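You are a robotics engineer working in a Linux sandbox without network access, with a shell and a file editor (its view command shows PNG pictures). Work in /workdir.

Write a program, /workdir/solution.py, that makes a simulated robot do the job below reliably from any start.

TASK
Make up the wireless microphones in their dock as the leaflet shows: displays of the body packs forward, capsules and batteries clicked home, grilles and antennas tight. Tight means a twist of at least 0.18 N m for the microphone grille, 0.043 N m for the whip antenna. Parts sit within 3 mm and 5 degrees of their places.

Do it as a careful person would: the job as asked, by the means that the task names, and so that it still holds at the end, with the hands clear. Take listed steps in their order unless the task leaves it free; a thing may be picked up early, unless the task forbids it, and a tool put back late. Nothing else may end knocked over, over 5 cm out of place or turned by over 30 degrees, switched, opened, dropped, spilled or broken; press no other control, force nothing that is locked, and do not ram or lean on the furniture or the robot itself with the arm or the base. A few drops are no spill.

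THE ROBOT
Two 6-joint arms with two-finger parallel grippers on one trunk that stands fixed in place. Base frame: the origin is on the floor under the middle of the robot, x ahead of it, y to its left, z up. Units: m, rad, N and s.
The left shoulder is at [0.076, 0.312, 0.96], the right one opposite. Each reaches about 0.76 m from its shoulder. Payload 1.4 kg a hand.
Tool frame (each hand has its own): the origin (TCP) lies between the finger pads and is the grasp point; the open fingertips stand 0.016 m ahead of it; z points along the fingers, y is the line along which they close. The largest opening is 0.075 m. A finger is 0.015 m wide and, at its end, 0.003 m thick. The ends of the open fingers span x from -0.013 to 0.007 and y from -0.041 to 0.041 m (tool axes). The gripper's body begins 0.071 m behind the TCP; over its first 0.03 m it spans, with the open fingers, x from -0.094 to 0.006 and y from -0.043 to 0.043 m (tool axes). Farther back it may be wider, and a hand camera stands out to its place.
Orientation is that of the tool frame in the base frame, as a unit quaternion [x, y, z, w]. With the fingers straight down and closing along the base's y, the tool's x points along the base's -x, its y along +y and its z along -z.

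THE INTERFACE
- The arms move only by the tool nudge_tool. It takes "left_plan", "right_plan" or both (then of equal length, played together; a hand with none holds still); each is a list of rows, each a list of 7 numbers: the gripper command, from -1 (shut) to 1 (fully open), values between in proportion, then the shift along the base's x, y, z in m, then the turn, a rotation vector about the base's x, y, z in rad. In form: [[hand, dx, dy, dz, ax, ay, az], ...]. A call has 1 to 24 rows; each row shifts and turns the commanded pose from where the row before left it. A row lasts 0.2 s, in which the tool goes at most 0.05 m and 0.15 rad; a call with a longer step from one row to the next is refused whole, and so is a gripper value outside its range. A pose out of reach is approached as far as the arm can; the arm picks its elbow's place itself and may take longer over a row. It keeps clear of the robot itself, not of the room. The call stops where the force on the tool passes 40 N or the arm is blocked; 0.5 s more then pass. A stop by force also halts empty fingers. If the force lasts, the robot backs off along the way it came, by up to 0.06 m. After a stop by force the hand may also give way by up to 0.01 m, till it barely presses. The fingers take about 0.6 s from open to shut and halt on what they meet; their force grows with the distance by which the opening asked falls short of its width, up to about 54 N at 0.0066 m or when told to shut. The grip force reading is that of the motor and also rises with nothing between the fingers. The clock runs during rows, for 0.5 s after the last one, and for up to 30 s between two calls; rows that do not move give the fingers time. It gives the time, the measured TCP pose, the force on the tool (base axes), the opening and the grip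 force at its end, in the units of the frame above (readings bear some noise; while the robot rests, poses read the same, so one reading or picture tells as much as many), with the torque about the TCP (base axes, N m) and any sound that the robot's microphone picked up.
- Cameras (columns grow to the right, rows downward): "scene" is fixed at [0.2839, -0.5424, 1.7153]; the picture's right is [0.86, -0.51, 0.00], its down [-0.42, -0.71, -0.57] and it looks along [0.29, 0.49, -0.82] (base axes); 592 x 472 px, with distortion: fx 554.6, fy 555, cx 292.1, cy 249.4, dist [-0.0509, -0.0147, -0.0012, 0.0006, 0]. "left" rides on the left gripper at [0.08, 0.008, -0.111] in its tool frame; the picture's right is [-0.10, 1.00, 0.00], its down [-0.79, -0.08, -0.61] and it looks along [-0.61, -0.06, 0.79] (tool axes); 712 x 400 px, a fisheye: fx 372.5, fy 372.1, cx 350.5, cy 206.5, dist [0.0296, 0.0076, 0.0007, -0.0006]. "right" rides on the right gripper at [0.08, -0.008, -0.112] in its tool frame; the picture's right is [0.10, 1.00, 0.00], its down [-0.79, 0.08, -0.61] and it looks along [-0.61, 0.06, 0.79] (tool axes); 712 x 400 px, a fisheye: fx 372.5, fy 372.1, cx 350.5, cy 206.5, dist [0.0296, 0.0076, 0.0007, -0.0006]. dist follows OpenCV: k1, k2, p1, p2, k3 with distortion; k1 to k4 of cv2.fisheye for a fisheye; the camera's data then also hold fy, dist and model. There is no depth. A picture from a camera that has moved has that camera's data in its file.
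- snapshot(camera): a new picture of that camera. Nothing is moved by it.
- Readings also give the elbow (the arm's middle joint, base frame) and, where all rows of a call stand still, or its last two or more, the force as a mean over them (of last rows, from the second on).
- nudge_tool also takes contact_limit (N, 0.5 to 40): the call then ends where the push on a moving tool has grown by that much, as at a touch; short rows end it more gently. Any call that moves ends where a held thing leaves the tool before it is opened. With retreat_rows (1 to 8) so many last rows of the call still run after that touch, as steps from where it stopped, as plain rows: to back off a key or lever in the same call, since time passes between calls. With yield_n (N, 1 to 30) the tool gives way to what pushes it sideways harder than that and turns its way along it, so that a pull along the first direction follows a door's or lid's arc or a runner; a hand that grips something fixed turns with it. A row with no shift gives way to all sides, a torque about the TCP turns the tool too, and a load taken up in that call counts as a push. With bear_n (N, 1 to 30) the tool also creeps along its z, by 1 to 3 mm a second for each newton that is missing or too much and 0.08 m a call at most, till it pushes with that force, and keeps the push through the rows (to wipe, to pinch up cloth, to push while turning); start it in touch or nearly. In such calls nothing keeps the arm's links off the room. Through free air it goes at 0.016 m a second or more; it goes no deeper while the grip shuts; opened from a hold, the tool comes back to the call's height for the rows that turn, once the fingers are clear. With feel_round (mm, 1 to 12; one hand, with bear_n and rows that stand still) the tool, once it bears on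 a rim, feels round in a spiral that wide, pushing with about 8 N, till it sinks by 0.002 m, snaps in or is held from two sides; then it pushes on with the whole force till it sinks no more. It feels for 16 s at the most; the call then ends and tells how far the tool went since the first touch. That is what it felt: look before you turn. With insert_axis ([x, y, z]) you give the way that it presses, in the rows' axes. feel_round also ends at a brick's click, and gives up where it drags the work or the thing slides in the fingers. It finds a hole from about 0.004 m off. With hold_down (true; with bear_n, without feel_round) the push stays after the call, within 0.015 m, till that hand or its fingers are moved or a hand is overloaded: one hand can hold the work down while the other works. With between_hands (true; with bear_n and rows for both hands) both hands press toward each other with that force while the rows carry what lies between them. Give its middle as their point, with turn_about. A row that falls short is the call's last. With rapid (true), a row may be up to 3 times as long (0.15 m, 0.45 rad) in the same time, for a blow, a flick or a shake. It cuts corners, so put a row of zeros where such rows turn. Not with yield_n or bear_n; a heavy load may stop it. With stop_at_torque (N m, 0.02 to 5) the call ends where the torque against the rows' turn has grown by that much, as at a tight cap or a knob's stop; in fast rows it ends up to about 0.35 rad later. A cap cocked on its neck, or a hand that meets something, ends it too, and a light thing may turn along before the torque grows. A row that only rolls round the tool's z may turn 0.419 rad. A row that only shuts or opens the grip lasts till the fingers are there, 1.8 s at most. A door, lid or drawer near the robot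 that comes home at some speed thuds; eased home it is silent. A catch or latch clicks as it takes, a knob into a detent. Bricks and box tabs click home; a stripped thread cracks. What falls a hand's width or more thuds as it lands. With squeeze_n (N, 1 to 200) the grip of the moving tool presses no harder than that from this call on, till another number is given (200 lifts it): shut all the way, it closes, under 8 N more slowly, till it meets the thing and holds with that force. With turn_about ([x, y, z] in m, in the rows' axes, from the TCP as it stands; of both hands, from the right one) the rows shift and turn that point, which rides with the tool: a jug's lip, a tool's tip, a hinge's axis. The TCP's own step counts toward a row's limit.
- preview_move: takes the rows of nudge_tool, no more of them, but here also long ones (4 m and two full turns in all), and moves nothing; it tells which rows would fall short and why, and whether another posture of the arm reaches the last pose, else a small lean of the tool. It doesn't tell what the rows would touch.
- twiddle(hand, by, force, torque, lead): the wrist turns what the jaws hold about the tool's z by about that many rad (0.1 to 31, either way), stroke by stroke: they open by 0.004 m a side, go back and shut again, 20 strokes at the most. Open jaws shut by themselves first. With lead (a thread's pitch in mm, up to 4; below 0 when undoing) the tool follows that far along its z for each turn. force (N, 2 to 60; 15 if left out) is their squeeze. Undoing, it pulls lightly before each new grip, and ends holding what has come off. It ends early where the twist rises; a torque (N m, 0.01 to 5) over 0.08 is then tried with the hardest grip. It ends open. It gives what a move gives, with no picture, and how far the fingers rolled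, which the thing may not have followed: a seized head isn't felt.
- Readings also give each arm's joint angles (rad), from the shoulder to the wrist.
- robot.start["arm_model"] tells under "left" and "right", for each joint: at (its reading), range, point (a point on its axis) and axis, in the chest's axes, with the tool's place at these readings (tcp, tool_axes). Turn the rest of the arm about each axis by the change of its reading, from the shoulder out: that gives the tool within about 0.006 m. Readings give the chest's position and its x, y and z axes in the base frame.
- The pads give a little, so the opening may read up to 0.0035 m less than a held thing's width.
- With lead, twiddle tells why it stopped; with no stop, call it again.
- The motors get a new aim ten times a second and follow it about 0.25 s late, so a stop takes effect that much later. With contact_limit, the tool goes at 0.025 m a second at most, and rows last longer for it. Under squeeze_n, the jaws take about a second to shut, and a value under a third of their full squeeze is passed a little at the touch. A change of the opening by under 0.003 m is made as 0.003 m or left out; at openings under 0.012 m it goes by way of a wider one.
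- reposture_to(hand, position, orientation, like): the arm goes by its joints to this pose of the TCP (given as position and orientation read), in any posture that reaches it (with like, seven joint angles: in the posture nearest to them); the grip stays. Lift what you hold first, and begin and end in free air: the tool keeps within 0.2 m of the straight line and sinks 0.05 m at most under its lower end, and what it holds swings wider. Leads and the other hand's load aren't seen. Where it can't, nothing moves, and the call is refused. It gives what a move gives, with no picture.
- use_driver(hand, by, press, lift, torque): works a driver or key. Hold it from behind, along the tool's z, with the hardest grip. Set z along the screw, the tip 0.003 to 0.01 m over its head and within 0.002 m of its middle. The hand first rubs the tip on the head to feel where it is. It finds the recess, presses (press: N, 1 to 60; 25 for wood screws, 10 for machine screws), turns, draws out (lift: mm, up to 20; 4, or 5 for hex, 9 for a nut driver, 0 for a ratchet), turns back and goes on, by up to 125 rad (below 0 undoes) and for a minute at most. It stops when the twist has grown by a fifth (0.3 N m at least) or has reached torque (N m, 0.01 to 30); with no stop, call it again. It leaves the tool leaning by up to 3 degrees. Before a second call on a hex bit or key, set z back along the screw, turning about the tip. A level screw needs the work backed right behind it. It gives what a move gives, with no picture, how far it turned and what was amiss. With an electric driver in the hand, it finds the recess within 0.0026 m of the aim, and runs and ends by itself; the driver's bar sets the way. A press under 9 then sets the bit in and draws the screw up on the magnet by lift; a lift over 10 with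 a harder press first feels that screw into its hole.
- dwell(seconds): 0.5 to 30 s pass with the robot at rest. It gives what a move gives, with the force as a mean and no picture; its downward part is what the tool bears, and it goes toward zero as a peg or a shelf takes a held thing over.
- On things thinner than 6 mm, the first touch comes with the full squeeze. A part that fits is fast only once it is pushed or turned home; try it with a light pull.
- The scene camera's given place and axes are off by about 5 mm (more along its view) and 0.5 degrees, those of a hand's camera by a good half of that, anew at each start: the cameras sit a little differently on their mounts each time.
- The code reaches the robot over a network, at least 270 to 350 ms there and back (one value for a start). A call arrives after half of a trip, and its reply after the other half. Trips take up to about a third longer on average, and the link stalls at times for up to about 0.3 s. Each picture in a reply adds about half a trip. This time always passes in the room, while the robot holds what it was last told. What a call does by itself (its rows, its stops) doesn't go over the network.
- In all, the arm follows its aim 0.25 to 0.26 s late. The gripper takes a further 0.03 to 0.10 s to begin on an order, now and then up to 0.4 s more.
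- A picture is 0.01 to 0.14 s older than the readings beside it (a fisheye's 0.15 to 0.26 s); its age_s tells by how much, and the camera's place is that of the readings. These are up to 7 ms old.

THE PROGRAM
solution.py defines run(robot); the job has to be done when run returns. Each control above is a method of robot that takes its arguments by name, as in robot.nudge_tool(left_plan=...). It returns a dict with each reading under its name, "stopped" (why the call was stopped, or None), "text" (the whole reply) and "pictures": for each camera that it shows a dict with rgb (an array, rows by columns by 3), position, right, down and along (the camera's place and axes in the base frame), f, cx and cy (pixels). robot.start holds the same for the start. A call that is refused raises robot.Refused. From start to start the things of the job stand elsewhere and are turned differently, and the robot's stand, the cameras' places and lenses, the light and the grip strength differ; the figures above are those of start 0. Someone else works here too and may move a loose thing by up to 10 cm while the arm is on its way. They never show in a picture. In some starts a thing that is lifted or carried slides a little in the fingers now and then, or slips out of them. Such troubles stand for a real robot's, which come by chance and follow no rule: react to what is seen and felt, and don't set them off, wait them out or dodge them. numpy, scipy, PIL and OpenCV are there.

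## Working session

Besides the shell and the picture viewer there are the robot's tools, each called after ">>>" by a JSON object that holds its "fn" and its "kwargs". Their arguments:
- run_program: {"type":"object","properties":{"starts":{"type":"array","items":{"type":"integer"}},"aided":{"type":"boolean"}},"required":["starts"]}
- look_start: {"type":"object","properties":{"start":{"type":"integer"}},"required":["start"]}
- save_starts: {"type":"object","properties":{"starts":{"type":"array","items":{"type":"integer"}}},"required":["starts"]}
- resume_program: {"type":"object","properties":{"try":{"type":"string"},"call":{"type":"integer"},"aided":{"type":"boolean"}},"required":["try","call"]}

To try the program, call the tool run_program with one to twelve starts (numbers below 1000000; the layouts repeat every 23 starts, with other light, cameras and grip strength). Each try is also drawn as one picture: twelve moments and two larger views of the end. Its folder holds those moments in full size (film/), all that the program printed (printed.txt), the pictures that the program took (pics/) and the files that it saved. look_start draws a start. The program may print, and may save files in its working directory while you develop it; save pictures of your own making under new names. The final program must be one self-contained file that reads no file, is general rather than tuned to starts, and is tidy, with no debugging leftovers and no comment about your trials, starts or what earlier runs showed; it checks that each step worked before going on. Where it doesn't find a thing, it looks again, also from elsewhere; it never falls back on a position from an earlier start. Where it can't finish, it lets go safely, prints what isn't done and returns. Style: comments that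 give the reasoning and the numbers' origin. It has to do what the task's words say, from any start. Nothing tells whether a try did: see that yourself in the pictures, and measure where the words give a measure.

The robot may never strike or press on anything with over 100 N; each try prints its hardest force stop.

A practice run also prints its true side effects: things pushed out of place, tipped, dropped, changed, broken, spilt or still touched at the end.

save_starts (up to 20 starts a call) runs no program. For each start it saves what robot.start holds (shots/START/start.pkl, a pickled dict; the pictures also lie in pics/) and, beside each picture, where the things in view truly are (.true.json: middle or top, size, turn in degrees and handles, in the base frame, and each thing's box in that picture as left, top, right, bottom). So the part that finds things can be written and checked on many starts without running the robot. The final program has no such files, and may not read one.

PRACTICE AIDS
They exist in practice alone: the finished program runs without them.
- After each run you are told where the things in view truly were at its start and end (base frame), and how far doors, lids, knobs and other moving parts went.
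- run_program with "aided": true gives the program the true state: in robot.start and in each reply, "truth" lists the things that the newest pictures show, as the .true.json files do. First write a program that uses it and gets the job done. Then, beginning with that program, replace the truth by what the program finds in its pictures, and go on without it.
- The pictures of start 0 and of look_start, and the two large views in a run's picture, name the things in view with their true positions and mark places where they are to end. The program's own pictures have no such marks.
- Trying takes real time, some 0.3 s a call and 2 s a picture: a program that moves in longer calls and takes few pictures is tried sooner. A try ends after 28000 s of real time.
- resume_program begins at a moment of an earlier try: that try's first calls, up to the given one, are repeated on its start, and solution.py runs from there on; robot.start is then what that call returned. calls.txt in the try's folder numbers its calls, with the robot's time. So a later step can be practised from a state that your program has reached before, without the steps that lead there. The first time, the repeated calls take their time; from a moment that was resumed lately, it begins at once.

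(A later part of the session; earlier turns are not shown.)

```bash
cd /workdir && sed -n 124,335p runs/056_start157/dbg.txt | cut -c1-220
```

```text
== CH1 capsule  t=315
  legs [('left', 90, 2, 1.3, 1.9)]
   look 58 [216] left 1.3s  
   look 59 [220] left 0.6s  
   look 60 [226] left 0.1s  
   look 61 [231] left 0.1s  
   retrace capsule 0.74 -> 0.74 (0.04) [  1.3   0.2  -1.8   3.5 -21.3  16.2]
   look 62 [234] right 0.2s  
   look 63 [235] left 0.1s  
   retrace capsule 0.66 -> 0.71 (0.03) [-0.1 -0.   0.2  6.  17.7 -8.8]
   look 64 [241] right 0.2s poor:blue ring 32/0.56 
   look 65 [242] left 0.1s  
   retrace capsule 0.69 -> 0.71 (0.02) [  0.1   0.    0.    6.7 -12.   12.3]
   hop [0. 0.] lined up [ 0.8 -0.4  5.5 -1.   2.6  3.9] capsul(653 150 935 y115 t2)
   set in [-0.6 -0.4 -5.4 -1.5 24.   5. ] capsul(652 150 924 y115 t1)
   creep 0.0 to go -0.3 [  1.4   0.   -0.    2.1 -10.2   0.6] capsul(653 149 923 y114 t3)
   look 66 [248] right 0.2s  
   look 67 [249] left 0.1s  
   retrace capsule 0.60 -> 0.81 (0.52) [  36.    -0.8   -8.6    0.7 -108.8  -40. ]
   seen [  -1.5    7.   -36.  -100.8  -75.4   -0.5] capsul(653 150 923 y114 t3) handle(653 150 834 y-127 t0)
   creep 0.0 to go 38.9 [-0.2  7.6 -0.  -6.5 21.8  6.3] capsul(658 145 925 y115 t6)
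   creep 0.4 to go 25.4 [ 1.  -1.5  0.  -2.8 -5.5  0.2] capsul(660 135 939 y114 t5)
   creep -0.1 to go 16.8 [ 0.4 -1.9 -0.   1.8 -3.7 -2.3] capsul(659 135 948 y114 t5)
   creep -0.1 to go 10.7 [-0.7 -1.4 -0.   1.2  6.3 -1.4] capsul(658 135 954 y114 t6)
   creep 0.0 to go 3.1 [-0.2 -0.8 -0.   1.4  4.3  0.3] capsul(658 135 961 y114 t6)
   creep 0.1 to go -0.8 [ 0.6 -0.9 -0.   1.5  4.4  0.3] capsul(659 135 965 y114 t6)
   look 68 [258] left 0.3s poor:capsule 62/0.24 
   retrace capsule 0.24 -> 0.95 (1.42) [39.4 -2.  -4.5 -3.3 66.5 18.3]
   look 69 [262] right 0.3s poor:blue ring 32/0.56, capsule 66/0.43 
   retrace capsule 0.43 -> 0.38 (0.12) [ 21.8  -0.4  22.1  -5.1 -19.4   9.9]
   look 70 [263] left 0.1s  
   retrace capsule 0.75 -> 0.23 (-0.46) [-18.5  -0.7 -67.7  28.2 741.2  -0.5]
   look 71 [268] right 0.4s poor:blue ring 31/0.58, capsule 66/0.48 
   retrace capsule 0.48 -> 0.31 (0.02) [11.7  0.5 18.2  4.5 21.8 -0.1]
   look 72 [269] left 0.1s  
   look 73 [276] right 0.3s poor:blue ring 31/0.55, capsule 66/0.33 
   retrace capsule 0.33 -> 0.28 (0.29) [ 25.6  -0.2 -22.8   1.6 137.1  -0.6]
   look 74 [277] left 0.1s  
   hop [0. 0.] lined up [ 0.2  0.2  8.8 -7.7 -2.3 14.1] capsul(655 142 1016 y115 t10)
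   set in [ -2.4   0.7 -13.5  -7.6  37.   16.2] capsul(656 142 994 y115 t11)
   look 75 [280] right 0.4s poor:blue ring 31/0.56, capsule 46/0.41 
   retrace capsule 0.41 -> 0.44 (0.28) [ 27.2   0.5 -27.    0.7 205.5  18.2]
   look 76 [281] left 0.1s  
   seen [-4.1  0.9 -8.8 -2.6 42.2 15.6] capsul(656 142 991 y115 t12) handle(652 150 834 y-128 t0)
   creep 0.0 to go 13.5 [ 0.3  0.7 -0.   4.1 12.1  4.5] capsul(656 141 994 y114 t11)
   creep 0.6 to go -0.2 [  1.2   0.    0.    0.5 -14.1  -1.5] capsul(656 141 1008 y114 t10)
   look 77 [285] left 0.1s  
   look 78 [288] right 0.4s poor:capsule 65/0.31 
   retrace capsule 0.31 -> 0.31 (0.29) [14.2  0.7 25.   6.3 45.4 -8.6]
   look 79 [289] left 0.1s  
   hop [1.1 0. ] lined up [ 1.3 -1.   5.5  5.7 -0.7  0.1] capsul(657 140 1013 y114 t10)
   set in [ 3.3 -1.2  1.4  2.4 -3.1 -0.7] capsul(659 139 1009 y114 t10)
   look 80 [296] left 0.1s  
   look 81 [300] right 0.5s poor:blue ring 31/0.58, capsule 66/0.30 
   retrace capsule 0.30 -> 0.46 (0.39) [ 7.5 -0.  22.4 -2.5 92.  21.7]
   look 82 [301] left 0.1s  
   look 83 [304] right 0.3s poor:capsule 70/0.35 
   retrace capsule 0.35 -> 0.37 (0.42) [ 14.7   0.5 -44.1  -1.8 185.4 -15.8]
   look 84 [305] left 0.1s  
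   hop [-0.5  1. ] lined up [ 0.9  0.7  5.9  1.7  3.1 -1.9] capsul(645 170 1030 y115 t3)
   set in [-0.7  0.8 -3.6 -5.1 22.6  0.3] capsul(645 171 1021 y115 t3)
   creep 0.0 to go -2.8 [-0.3  2.6 -0.1 -4.7  2.7 -0.9] capsul(643 171 1015 y115 t3)
   look 85 [309] right 0.4s poor:capsule 56/0.43 
   retrace capsule 0.43 -> 0.28 (0.07) [   1.9    0.    28.4    1.8 -179.8  -10.4]
   look 86 [310] left 0.1s  
   seen [-1.7  0.9 -2.7 -4.4  1.  -4. ] capsul(642 170 1014 y115 t3) handle(652 150 834 y-128 t0)
   press 0.0 [-2.4  0.4 -9.6] [-3.  -0.2  1.3] 
   press 0.0 [  1.3   0.9 -13.8] [0.3 1.1 0.8] 
   press 0.0 [  0.2   0.9 -18.8] [0.2 0.9 1.3] 
   press 0.0 [  0.4   0.8 -23.7] [ 0.5 -0.3  0.5] 
   press 0.0 [  0.4   0.8 -28.3] [-0.2 -0.1  0.4] 
   press 0.0 [  0.4   0.6 -33.1] [-0.1  0.8  0.5] 
   press 0.0 [  0.1   0.6 -38.3] [-0.5  0.4  1.3] 
   press 0.0 [ -0.1   0.4 -42.7] [-0.3  0.8 -0.3] 
   press 0.0 [ -0.4   0.6 -47.3] [0.2 0.2 0.7] 
   press 0.0 [ -0.4   0.4 -52.3] [0.2 0.1 1.7] 
   press 0.0 [ -1.1   0.1 -57.5] [-0.6  0.7  1. ] 
   press 0.0 [  0.3   0.4 -61.3] [-3.4  0.3  0.8] 
   press 0.0 [  0.2   0.4 -63.2] [-3.8  0.3  0.2] 
   press 0.0 [ -0.2   0.3 -65.3] [-2.7  0.   0.7] 
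   press 0.0 [  0.1   0.5 -67.6] [-2.4  0.1 -0.1] 
   press 0.0 [  0.4   0.4 -70.5] [-2.4  0.3  1. ] 
   press 0.0 [ -0.4   0.4 -76.2] [-1.2  0.2  0.6] 
   press 0.0 [ -0.7   0.3 -80.9] [ 0.2 -0.5  0.8] 
   press 0.0 [ -0.8   0.3 -86.4] [-0.4  0.3  0. ] 
   press 0.0 [  1.    0.7 -89.8] [-3.1 -1.2  1.3] 
   press 0.0 [  0.    0.4 -93.4] [-3.5 -0.2  1. ] 
   press 0.0 [ -0.5   0.5 -97.1] [-3.4  1.3  0.5] 
   press 0.0 [  -0.4    0.5 -100.2] [-3.8  0.3  1.5] 
   press 0.0 [  -0.5    0.6 -103.4] [-3.4 -1.   0.4] 
   press 0.0 [   0.3    0.5 -105.1] [-2.9  0.3  1.6] 
   press 0.0 [   1.     0.6 -105.1] [-4.3  0.   1.9] 
   press 2.0 [   1.8    0.4 -105.5] [-2.4 -0.9  3.2] 
   press 4.0 [   1.2    0.3 -106.2] [-1.4  0.2  5.9] 
   press 6.0 [   0.9    0.1 -106.9] [-3.6  0.2  7.4] 
   press 8.0 [   1.2    0.3 -107.4] [-4.7  0.4 10.4] 
   weight capsule [0.3]
   [343] heard: thud
   look 87 [346] left 0.2s poor:capsule 30/0.47 
   retrace capsule 0.47 -> 0.42 (-0.06) [-0.5  0.6 -0.8 16.2 26.4 -0.4]
   press with left tilt 45 cost 1.1
   look 88 [352] left 0.2s poor:capsule 92/0.34 
   retrace capsule 0.34 -> 0.23 (0.06) [ -0.7  -0.8  16.  -18.8  -6.9  -0.1]
   look 89 [355] right 0.3s poor:capsule 57/0.30 
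   look 90 [359] left 0.2s poor:capsule 106/0.25 
   look 91 [360] right 0.3s poor:capsule 57/0.23 
   press 0.0 [-0.4  0.7  1.7] [ 5.5 -1.6 -0.1] 
   press 0.0 [-0.9  0.7 -2.5] [ 5.2 -0.9  1.2] 
   press 0.0 [-1.5  0.7 -6.8] [ 5.5 -1.   0.7] 
   press 0.0 [-0.3  0.6 -9.1] [ 6.3 -1.   1. ] 
   press 0.0 [ -0.7   0.8 -11.2] [ 4.5 -1.8  1.2] 
   press 0.0 [ -0.6   0.7 -13.5] [ 4.9 -1.2  0.6] 
   press 0.0 [ -0.6   1.  -18.5] [0.1 0.1 0.5] 
   press 0.0 [  2.3  -0.2 -19.3] [-1.5  0.2  0.5] 
   press 2.0 [  2.5  -0.8 -22.1] [-2.   0.6  0.9] 
   press 2.0 [  2.9  -1.1 -23.5] [-1.9  0.4  2.1] 
   press 4.0 [  2.8  -1.1 -26.3] [1.2 0.1 4.7] 
   press 4.0 [  3.5  -1.5 -26.8] [1.5 0.6 5.3] 
   press 6.0 [  3.6  -1.5 -27.6] [ 0.6 -0.6  7. ] 
   press 8.0 [  3.   -1.4 -28.5] [ 0.6 -0.2  9. ] 
   press 10.0 [  2.5  -1.3 -29.9] [-2.   0.8 10.3] 
   press 12.0 [  4.7  -3.1 -31.3] [-0.1 -0.3 13.2] 
   press 14.0 [  4.8  -1.5 -31.6] [ 4.8 -0.8 12.1] 
   press 16.0 [  4.    0.1 -32.3] [ 3.8 -0.3 14. ] 
   press 18.0 [  6.5  -1.8 -40.5] [ 2.3 -1.2 15.7] 
   press 18.0 [  7.1  -2.  -40.9] [ 4.2 -1.4 15.4] 
   press 20.0 [  6.2  -1.7 -42.1] [ 5.4 -0.9 16.9] 
   press 22.0 [  5.8  -1.3 -43. ] [-0.2  0.5 17.9] 
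   press 24.0 [  5.6  -1.3 -43.3] [ 5.3 -0.6 21.1] 
   [386] stops so far: 1 | stopped in row 3 (left hand): the arm was blocked (hand on something outside); the commanded pose is now the measured one
CH1 capsule: the left arm was stopped: stopped in row 3 (left hand): the arm was blocked (hand on something outside); the commanded pose is now the measured one
   look 92 [392] scene 0.5s poor:handle 14/0.57, handle 11/0.39, dock 156/0.37 
== CH1 capsule  t=575
   press with left tilt 45 cost 1.1
   look 93 [396] left 0.3s poor:capsule 90/0.21 
   retrace capsule 0.21 -> 0.27 (0.21) [  0.5  -1.2  12.8 -37.7   9.4   0.5]
   look 94 [399] right 0.3s poor:capsule 59/0.25 
   look 95 [405] left 0.3s poor:capsule 103/0.23 
   look 96 [406] right 0.2s poor:capsule 59/0.27 
   press 0.0 [-1.2 -0.2 -1.3] [-7.3  0.8 -1. ] 
   press 0.0 [ 0.3 -0.7 -5.3] [ 1.1 -0.8  1.1] 
   press 0.0 [ 0.1 -0.5 -8.6] [ 0.7 -0.3  1.4] 
   press 0.0 [  0.1   1.  -14.2] [0.8 0.  0.3] 
   press 0.0 [  0.6   0.9 -18.2] [ 1.  -1.   1.4] 
   press 0.0 [  2.8   0.2 -19.2] [ 1.4 -0.6  1.1] 
   press 2.0 [  5.   -0.4 -21.2] [ 3.7 -1.1  4.1] 
   press 2.0 [  4.1  -0.3 -21.7] [-3.7 -0.5  1.9] 
   press 4.0 [  3.9   0.2 -22.3] [-0.9  0.3  4.8] 
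   press 6.0 [  4.4   1.  -22.8] [-1.7 -0.1  7.1] 
   press 8.0 [  4.4  -0.4 -23.8] [2.2 0.  9.9] 
   press 10.0 [  3.8  -0.4 -25.2] [ 1.2  0.  11.4] 
   press 12.0 [  3.2  -0.4 -26.5] [ 1.  -0.1 13.6] 
   press 14.0 [  3.4  -0.4 -27.6] [-1.2  0.7 15. ] 
   press 16.0 [  2.9  -0.4 -28.8] [ 0.2  0.7 17.9] 
   press 18.0 [  1.8   0.2 -31.8] [ 0.3 -0.7 19.6] 
   press 18.0 [  3.7  -0.3 -40.6] [ 2.7 -0.4 17.3] 
   press 18.0 [  6.1  -1.9 -39.1] [ 2.5 -0.4 16.2] 
   press 20.0 [  6.8  -1.7 -41.9] [ 0.4 -0.2 19.5] 
   press 20.0 [  5.7  -1.8 -41.9] [ 3.6 -0.6 17.9] 
   press 22.0 [  5.   -1.1 -42.3] [ 3.1 -0.7 19.4] 
   press 24.0 [  4.2  -1.8 -42.6] [ 4.7 -0.8 21.3] 
   [436] stops so far: 2 | stopped in row 4 (left hand): the arm was blocked (hand on something outside); the commanded pose is now the measured one
CH1 capsule: the left arm was stopped: stopped in row 4 (left hand): the arm was blocked (hand on something outside); the commanded pose is now the measured one
   look 97 [442] scene 0.4s poor:handle 16/0.55, handle 11/0.32, dock 156/0.33, capsule 15/0.45 
== CH1 capsule  t=650
   look 98 [443] scene 0.4s poor:handle 14/0.50, handle 11/0.32, dock 156/0.33, capsule 14/0.54 
   look 99 [446] left 0.8s poor:capsule 63/0.15 
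   look 100 [448] left 0.7s poor:beige pack 14/0.29, capsule 58/0.18 
   look 101 [450] left 0.9s poor:capsule 60/0.12 
CH1 capsule: the dock is gone from its place
   look 102 [453] scene 0.9s poor:handle 16/0.52, handle 13/0.17, capsule 15/0.45 
== CH1 capsule  t=670
   look 103 [454] scene 0.9s poor:handle 16/0.55, handle 13/0.23, capsule 15/0.45 
   look 104 [459] left 1.5s poor:handle 52/0.58, capsule 46/0.17 +dock
   look 105 [464] scene 0.4s poor:handle 16/0.44, handle 13/0.33, capsule 10/0.57, dock 155/0.32 
   look 106 [467] left 0.7s poor:capsule 60/0.14 
   look 107 [469] left 0.7s poor:capsule 74/0.12 
   look 108 [474] left 0.4s  
   press with left tilt 45 cost 1.1
   look 109 [478] left 0.2s poor:handle 11/0.54, capsule 92/0.33 
   retrace capsule 0.33 -> 0.25 (0.13) [ -0.    1.8  15.3   9.1 -10.6   2.1]
   look 110 [481] right 0.3s poor:capsule 55/0.28 
   look 111 [484] left 0.2s poor:capsule 99/0.23 
   look 112 [485] right 0.2s poor:capsule 60/0.26 
   press 0.0 [-0.3  0.3 -0.6] [ 0.8 -1.3  0.8] 
   press 0.0 [-0.7  0.3 -5.3] [-1.1 -0.7  0.7] 
   press 0.0 [ 0.  -0.1 -9.1] [ 0.6 -0.5  1.7] 
   press 0.0 [ -0.3   0.1 -13.6] [ 1.9 -0.3  1.9] 
   press 0.0 [  0.1   0.1 -17.2] [ 0.7 -0.1  0.7] 
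   press 0.0 [  2.   -0.2 -17.7] [ 0.9 -0.7  1.6] 
   press 2.0 [  1.4   0.9 -18.2] [-1.6  0.7  3.1] 
   press 4.0 [  0.6  -0.6 -23.7] [-0.2  0.4  4.5] 
   press 4.0 [  3.6  -2.1 -23.7] [ 0.  -0.5  5.3] 
   press 6.0 [  3.3  -2.9 -26. ] [ 1.1 -0.5  7.3] 
   press 6.0 [  5.1  -1.9 -26.3] [ 1.7 -0.1  5.8] 
   press 8.0 [  3.9  -1.4 -28.8] [-0.9  0.7  8. ] 
   press 8.0 [  5.6  -1.8 -29.2] [0.3 0.2 9. ] 
   press 10.0 [  2.7  -1.3 -30.2] [ 5.1 -2.4  8.9] 
   press 12.0 [  4.7  -1.6 -31.3] [-1.1  0.5 11.5] 
   press 14.0 [  6.5  -2.3 -32.2] [ 1.2 -0.1 14.3] 
   press 16.0 [  3.7  -1.5 -32.5] [ 2.5 -1.1 14.4] 
   press 18.0 [  5.4  -1.9 -35.2] [-0.8 -0.7 17.7] 
   press 18.0 [  4.2  -1.5 -34.9] [ 2.2 -0.9 16.4] 
   press 20.0 [  2.1  -0.7 -36.6] [ 0.7  0.  17.1] 
   press 20.0 [  5.5  -2.  -37. ] [-0.9  0.2 19.7] 
   press 22.0 [  5.   -1.7 -40. ] [ 0.9 -1.6 22.3] 
   press 22.0 [  4.3  -1.8 -37.6] [-0.3 -0.8 20.3] 
   press 24.0 [  4.2  -1.5 -44.2] [-0.7  0.2 22. ] 
   press 24.0 [  3.9  -1.7 -42.1] [ 2.3 -1.  22.3] 
   [513] stops so far: 3 | stopped in row 4 (left hand): the arm was blocked (hand on something outside); the commanded pose is now the measured one
CH1 capsule: the left arm was stopped: stopped in row 4 (left hand): the arm was blocked (hand on something outside); the commanded pose is now the measured one
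   look 113 [519] scene 0.4s poor:handle 13/0.44, dock 154/0.35 
```

```bash
cd /workdir && cat src/h_fitting.py
```

```text
# ----------------------------------------------------------------------------
# Fitting parts: setting them in, pressing them home, screwing them tight
# ----------------------------------------------------------------------------
HOVER = 6 * MM
# Where to aim, try by try, when a part lands on the rim of its seat: twice at the middle, then round it.
HOPS = [(0, 0)] * 2 + [(radius * MM * np.cos(a), radius * MM * np.sin(a))
                       for radius, first in ((1.1, 0), (2.0, 30)) for a in (first + np.array([0, 120, 240, 60, 180, 300])) * DEG]


class Fitter(Hands):
    def landing(self, arm, mouth):
        """Turns of turntable, shoulder and elbow that bring the held thing's foot to a point, and how far off
        it would land, sideways and outward, if the shoulder turned alone."""
        foot = arm.load.T[:3, 3]
        J = arm.jacobian_at(foot)[:, :3]
        turns = np.linalg.solve(J, mouth - foot)
        across = J - np.outer(J[:, 1], J[2] / J[2, 1])
        return turns, (np.linalg.norm(across, axis=0) * np.abs(turns))[[0, 2]]

    def line_up(self, arm, mouth, within):
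        """Trim single joints till the shoulder alone would set the held thing's foot on a point.

        Each joint that moves adds its own stick and slip, so the last millimetres are left to just one.
        """
        for _ in range(10):
            turns, miss = self.landing(arm, mouth)
            if miss.max() < within:
                return True
            foot = arm.load.T[:3, 3]
            rise, change = arm.jacobian_at(foot)[2], np.zeros(6)
            change[[0, 2]] = turns[[0, 2]] * (miss > within)
            height = foot[2] - mouth[2] + rise @ change
            if not 3 * MM < height < 10 * MM:
                change[1] = (HOVER - height) / rise[1]
            arm.trim(change)
        return False

    def watch(self, arm, eyes, seat):
        """Look at the held thing and its seat with each of these arms' cameras."""
        shares = []
        for eye in eyes:
            self.sees(eye, arm.load)
            length, share = self.seen.get(seat.base, (0, 0))
            shares += [share] * int(length > 8)
        if max(shares, default=1) < 0.45:
            seat.base.grain = seat.base.root.grain = np.inf
            raise Trouble('the %s is not where it was thought to be' % seat.base.name)

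    def hover(self, arm, eyes, seat, spin, hop):
        """Line the held thing up over its seat, till new pictures ask for no more than a trifle.

        Gives whether it is free of the seat: a thread may catch unawares, and the light part below then rises with it.
        """
        thing, fit, askew = arm.load, seat.fit, True
        for _ in range(4):
            if askew:
                arm.go(self.tool_for(arm, seat.at(fit.entry + HOVER) @ spin), 0.3, 2 * MM, thing.local[:3, 3])
            self.watch(arm, eyes, seat)
            if seat.holds(thing):
                return False
            mouth = place(seat.at(fit.entry - MM), (*hop, 0))
            was = self.landing(arm, mouth)[1].max()
            askew = np.abs(gap(thing.T, seat.at(0) @ spin)[3:]).max() > 1.5 * DEG or was > 10 * MM
            if not askew and self.line_up(arm, mouth, fit.aim) and was < 4 * fit.aim:
                break
        return True

    def set_back(self, arm, seat):
        """Lower the held thing till the part that has risen with it sits in this seat again."""
        T = arm.T
        self.creep(arm, lambda height: shift(0, 0, height) @ T, -max(seat.miss(seat.part)[1], 0), 1)
        self.relax(arm)
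        seat.take_to_be(0, 2)

    def lowest_stop(self, arm, seat, spin):
        """How far the hand can follow the thing into its seat and still back off, the way that it lies in the fingers now."""
        tools = self.tool_for(arm, seat.at(seat.fit.stops) @ spin)
        there, *after = ((joint_room(q) > 0) & (self.world.room(arm, q, arm.width, low=True) > -MM)
                         for q in arm.joints(tools @ shift(0, 0, -BACK_OFF * np.array([[0], [0.5], [1]]))))
        if not there.any():
            raise Trouble('the %s has turned in the hand' % arm.load.name)
        return seat.fit.stops[np.argmax(there * (1 + sum(after)))]

    def insert(self, arm, seat, spin):
        """Set the held thing into its seat, so far that it can be let go."""
        thing, fit = arm.load, seat.fit

        def tool(height):
            return self.tool_for(arm, seat.at(height) @ spin)

        self.carry_to(arm, seat.at(fit.entry + 0.02) @ spin)
        mouth = place(seat.at(fit.entry), [(0, 0, 0), (0, 0, 0.008)])
        eyes = self.call_witness(arm, mouth, tool(fit.entry), tool(self.lowest_stop(arm, seat, spin)))
        self.watch(arm, eyes, seat)
        for hop in HOPS:
            self.lowest_stop(arm, seat, spin)
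            if not self.hover(arm, eyes, seat, spin, hop):
                print('   caught', seat.miss(thing), tr(self.world, thing, seat.base))  # DEV
                if not seat.base.loose:
                    self.set_back(arm, seat.below)
                return
            print('   hop', np.array(hop) * 1e3, 'lined up', gap(thing.T, seat.at(fit.entry) @ spin) * 1e3, tr(self.world, thing))  # DEV
            bottom = self.lowest_stop(arm, seat, spin)
            for _ in range(3):
                turns = self.landing(arm, seat.at(fit.entry - 0.005)[:3, 3])[0]
                arm.trim(np.eye(6)[1] * turns[1])
                if seat.miss(thing)[1] < fit.entry - 0.003:
                    break
            print('   set in', gap(thing.T, seat.at(fit.entry) @ spin) * 1e3, tr(self.world, thing))  # DEV
            # A part that slips off under a push sends the hand diving, so only one in a deep seat gets pushed.
            if bottom < seat.miss(thing)[1] < fit.entry - 2.5 * MM:
                self.creep(arm, tool, bottom, 3 * fit.deep)
            if seat.miss(thing)[1] < fit.release:
                self.relax(arm)
                thing.shake(1)
                seat.base.jolt(1)
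                self.watch(arm, eyes, seat)
                print('   seen', gap(thing.T, seat.at(fit.landing) @ spin) * 1e3, tr(self.world, thing, seat.base))  # DEV
                if seat.holds(thing):
                    return
            if seat.miss(thing)[1] < fit.entry - 0.01 and not self.creep(arm, tool, fit.entry, 3):
                raise Trouble('the %s is stuck' % seat.name)
            self.withdraw(arm, shift(0, 0, fit.entry + HOVER - seat.miss(thing)[1]) @ arm.T)
            arm.allow_for_strain()
            seat.base.shake(1)
            seat.base.loosen(spread_of((0, 0, 3 * (seat.shape is ANTENNA)), 0))
            self.check_load(arm)
        raise Trouble('the %s did not go in' % seat.name)

    def leave_in(self, arm, seat, spin, height):
        """Let go of a part that comes to rest in its seat at about that height; it may also stick or slide on."""
        thing = arm.load
        thing.seat, thing.slide = seat, spread_of((0, 0, max(seat.miss(thing)[1] / MM, 4) / 2), 0)
        thing.rest_on(seat.base, seat.home @ shift(0, 0, height) @ spin, seat.fit.play, seat.home[:3, 3])
        thing.loosen(0.3 * thing.slide)
        seat.base.jolt(0.7)
        self.let_go(arm, seat.fit.station['gap'])
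        self.confirm(arm, thing)

    def press(self, arm, tool, point):
        """Bear straight down with a point of the tool from the pose `tool`, ever harder, till a click is heard."""
        top = place(tool, point)

        def height():
            return place(arm.T, point)[2]

        def bear(forces, z):
            T = shift(0, 0, z - top[2]) @ tool
            arm.follow([arm.joints(T)] * len(forces), speed=0.25, free=False, rest=2,
                       push=[(-force * UP, place(T, point)) for force in forces])

        force, most = 0.0, min(28, hardest_push(arm.side, arm.q, point))
        for _ in range(30):
            was = height()
            bear([force], was - 4 * MM)
            print('   press %.1f' % force, (place(arm.T, point) - top) * 1e3, arm.force, arm.heard)  # DEV
            slid = np.linalg.norm((place(arm.T, point) - top)[:2]) > 9 * MM
            stalled = was - height() < 1.5 * MM
            if self.clicked(arm) or slid or (stalled and force == most):
                break
            force = min(force + 2 * stalled, most)
        bear(np.linspace(force, 0, 4)[1:], height() + 0.3 * MM * force)
        arm.allow_for_strain()
        return self.clicked(arm)

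    def clicked(self, arm):
        return 'snap' in arm.heard or 'click' in arm.heard

    def press_with_fingertips(self, seat):
        world, thing = self.world, seat.part
        station = Station(world, thing, seat.at(0), seat.miss(thing)[1] + 0.02, 0, PRESSES[thing.shape], pushing=True).check()
        if station.cost.min() == NO:
            raise Trouble('no hand can press the %s' % seat.name)
        a, v, g = np.unravel_index(station.cost.argmin(), station.cost.shape)
        arm, above = world.arms[a], inverse(station.T) @ station.poses[v] @ station.grasps.T[g]
        print('   press with', arm.side, 'tilt %.0f' % (TILTS[g % len(TILTS)] / DEG), 'cost %.1f' % station.cost.min())  # DEV
        self.park(arm.partner)
        arm.shut(10)

        def tool(lift):
            # When the catch gives, the tips slip back toward the arm, so they start beyond the middle.
            T = seat.at(seat.miss(thing)[1] + lift) @ above
            return shift(2.5 * MM * unit(T[:3, 2] * [1, 1, 0])) @ T

        self.travel(arm, arm.joints(tool(0.015) @ shift(0, 0, -0.03)))
        self.expect(arm, thing)
        top = place(thing.T, [(0, 0, thing.shape.size[2])])
        for eye in self.call_witness(arm, top, tool(0.003), tool(-seat.miss(thing)[1]))[:-1]:
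            world.look(eye)
        arm.go(tool(0.003), within=1.5 * MM, point=FINGER_EDGE)
        for eye in world.arms:
            world.look(eye)
        arm.go(tool(0.002), within=1 * MM, point=FINGER_EDGE)
        arm.heard = ''
        clicked = self.press(arm, tool(-PRESS_HOVER), FINGER_EDGE)
        sunk = place(inverse(seat.at(thing.shape.size[2])) @ arm.T, FINGER_EDGE)[2]
        seat.take_to_be(0 if clicked else max(sunk, 0), 2)
        thing.jolt(1)
        arm.go(shift(0, 0, 0.012) @ arm.T)
        self.back_off(arm)
        arm.allow_for_strain()
        arm.open_to(0.05)
        self.confirm(arm, thing)
        return clicked


class Strokes:
    """A hand that stands round an upright part and turns it clockwise, a swing at a time. It may lean on it `along` a direction."""
    LEAN, GIVE = 4 * DEG, 18 * MM  # how far a microphone gives way in its socket, and the hand at most

    def __init__(self, hands, thing, along):
        self.middle, self.give = thing.middle, np.r_[self.GIVE * along, self.LEAN * np.cross(UP, along)]
        swings = [widest_swing(hands.world, arm, thing, self.leant(1)) for arm in hands.world.arms]
        a = np.argmin([swing[0] for swing in swings])
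        if swings[a][0] == NO:
            raise Trouble('no hand can turn the %s' % thing.name)
        arm, (_, g, self.low, self.high, self.door) = hands.world.arms[a], swings[a]
        self.hands, self.arm, self.thing, self.heading = hands, arm, thing, self.door
        self.grasp, self.width = TURNING[thing.shape].T[g], TURNING[thing.shape].width[g]
        print('   strokes', arm.side, 'tilt %.0f' % (TILTS[g % len(TILTS)] / DEG), 'cost %.1f' % swings[a][0], np.array(swings[a][2:]) / DEG)  # DEV
        hands.park(arm.partner)
        hands.approach(arm, thing, rot_z(self.door) @ self.grasp, self.width, SWING_GAP)
        # A look from each end of the swing teaches the estimate this arm's errors there.
        for end in (self.low, self.high):
            self.axis = thing.T
            self.swing_to(end)
            hands.expect(arm, thing)
        self.axis, self.give[:3] = thing.T, 0.008 * along
        self.middle = place(self.axis, (0, 0, self.grasp[2, 3]))
        # The friction of shoulder and elbow swamps the twist, except where the swing hardly moves them.
        headings = np.linspace(self.low, max(self.low, self.high - 35 * DEG), 14)
        q = arm.joints(self.axis @ rot_z(headings + np.array([[-DEG], [DEG]])) @ self.grasp)
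        self.gauge = headings[np.abs(q[1] - q[0])[:, 1:3].sum(1).argmin()]

    def leant(self, share):
        """How the part has given way under this share of the force on it."""
        return shift(self.middle) @ small_move(share * self.give) @ shift(-self.middle)

    def swing_to(self, heading, share=0, **options):
        headings = np.linspace(self.heading, heading, int(abs(heading - self.heading) / (6 * DEG)) + 2)[1:]
        self.heading = heading
        self.arm.follow(self.arm.joints(self.leant(share) @ self.axis @ rot_z(headings) @ self.grasp), **options)

    def bear(self, force, shares):
        """Take up these shares of a force in turn, going along with the part as it gives way."""
        T = self.axis @ rot_z(self.heading) @ self.grasp
        self.arm.follow([self.arm.joints(self.leant(share) @ T) for share in shares], free=False,
                        push=[(share * force, place(self.leant(share), self.middle)) for share in shares])

    def lean_on(self, force):
        """Take up a force and read off how far the hand goes along. Gives the options for swinging under it."""
        self.bear(force, (0.3, 0.6, 1))
        aside = self.give[:3] + (self.arm.T - self.arm.tool(self.arm.goal))[:3, 3] * [1, 1, 0]
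        self.give[:3] = unit(aside) * min(np.linalg.norm(aside), self.GIVE)
        return {'share': 1, 'push': (force, self.middle + self.give[:3])}

    def twist(self):
        """The torque that the arm reads about the part's axis."""
        arm = self.arm
        return (arm.torque + np.cross(arm.T[:3, 3] - place(arm.T @ inverse(self.grasp), (0, 0, self.grasp[2, 3])), arm.force))[2]

    def stroke(self, squeeze, gauged=True, force=None):
        """Gives the twists read on the way and at its end. The squeeze limits them: the pads slip first.

        With a `force`, the hand leans on the part meanwhile.
        """
        arm, twists = self.arm, []
        self.swing_to(self.high)
        self.hands.grip(arm, self.thing, self.width, squeeze)
        leaning_on = {} if force is None else self.lean_on(force)
        for heading in [self.gauge] * gauged + [self.low]:
            if self.heading > heading:
                self.swing_to(heading, speed=0.8, free=False, rest=1 + gauged, **leaning_on)
                twists.append(self.twist())
        print('   stroke sq %.0f' % squeeze, force, 'twist %.2f end %.2f' % (twists[0] * gauged, twists[-1]), 'give', self.give[:2] * 1e3, 'miss', gap(arm.T, arm.tool(arm.goal)) * 1e3, tr(self.hands.world, self.thing, self.thing.parent, self.thing.parent.parent))  # DEV
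        if leaning_on:
            self.bear(force, (0.6, 0.3, 0))
        arm.open_to(self.width + SWING_GAP)
        self.thing.seat.turned += self.high - self.low
        return np.array(twists)

    def leave(self):
        self.swing_to(self.door)
        self.hands.back_off(self.arm)
```

```bash
cd /workdir && export OPENBLAS_NUM_THREADS=1 PYTHONPATH=$PYTHONPATH:dev && python3 dev/ovs.py 056_start157 4 1.6 220,100,480,330 61 65 66 67 68 69 70 71 72 74 86 87
```

```text
(no output)
```

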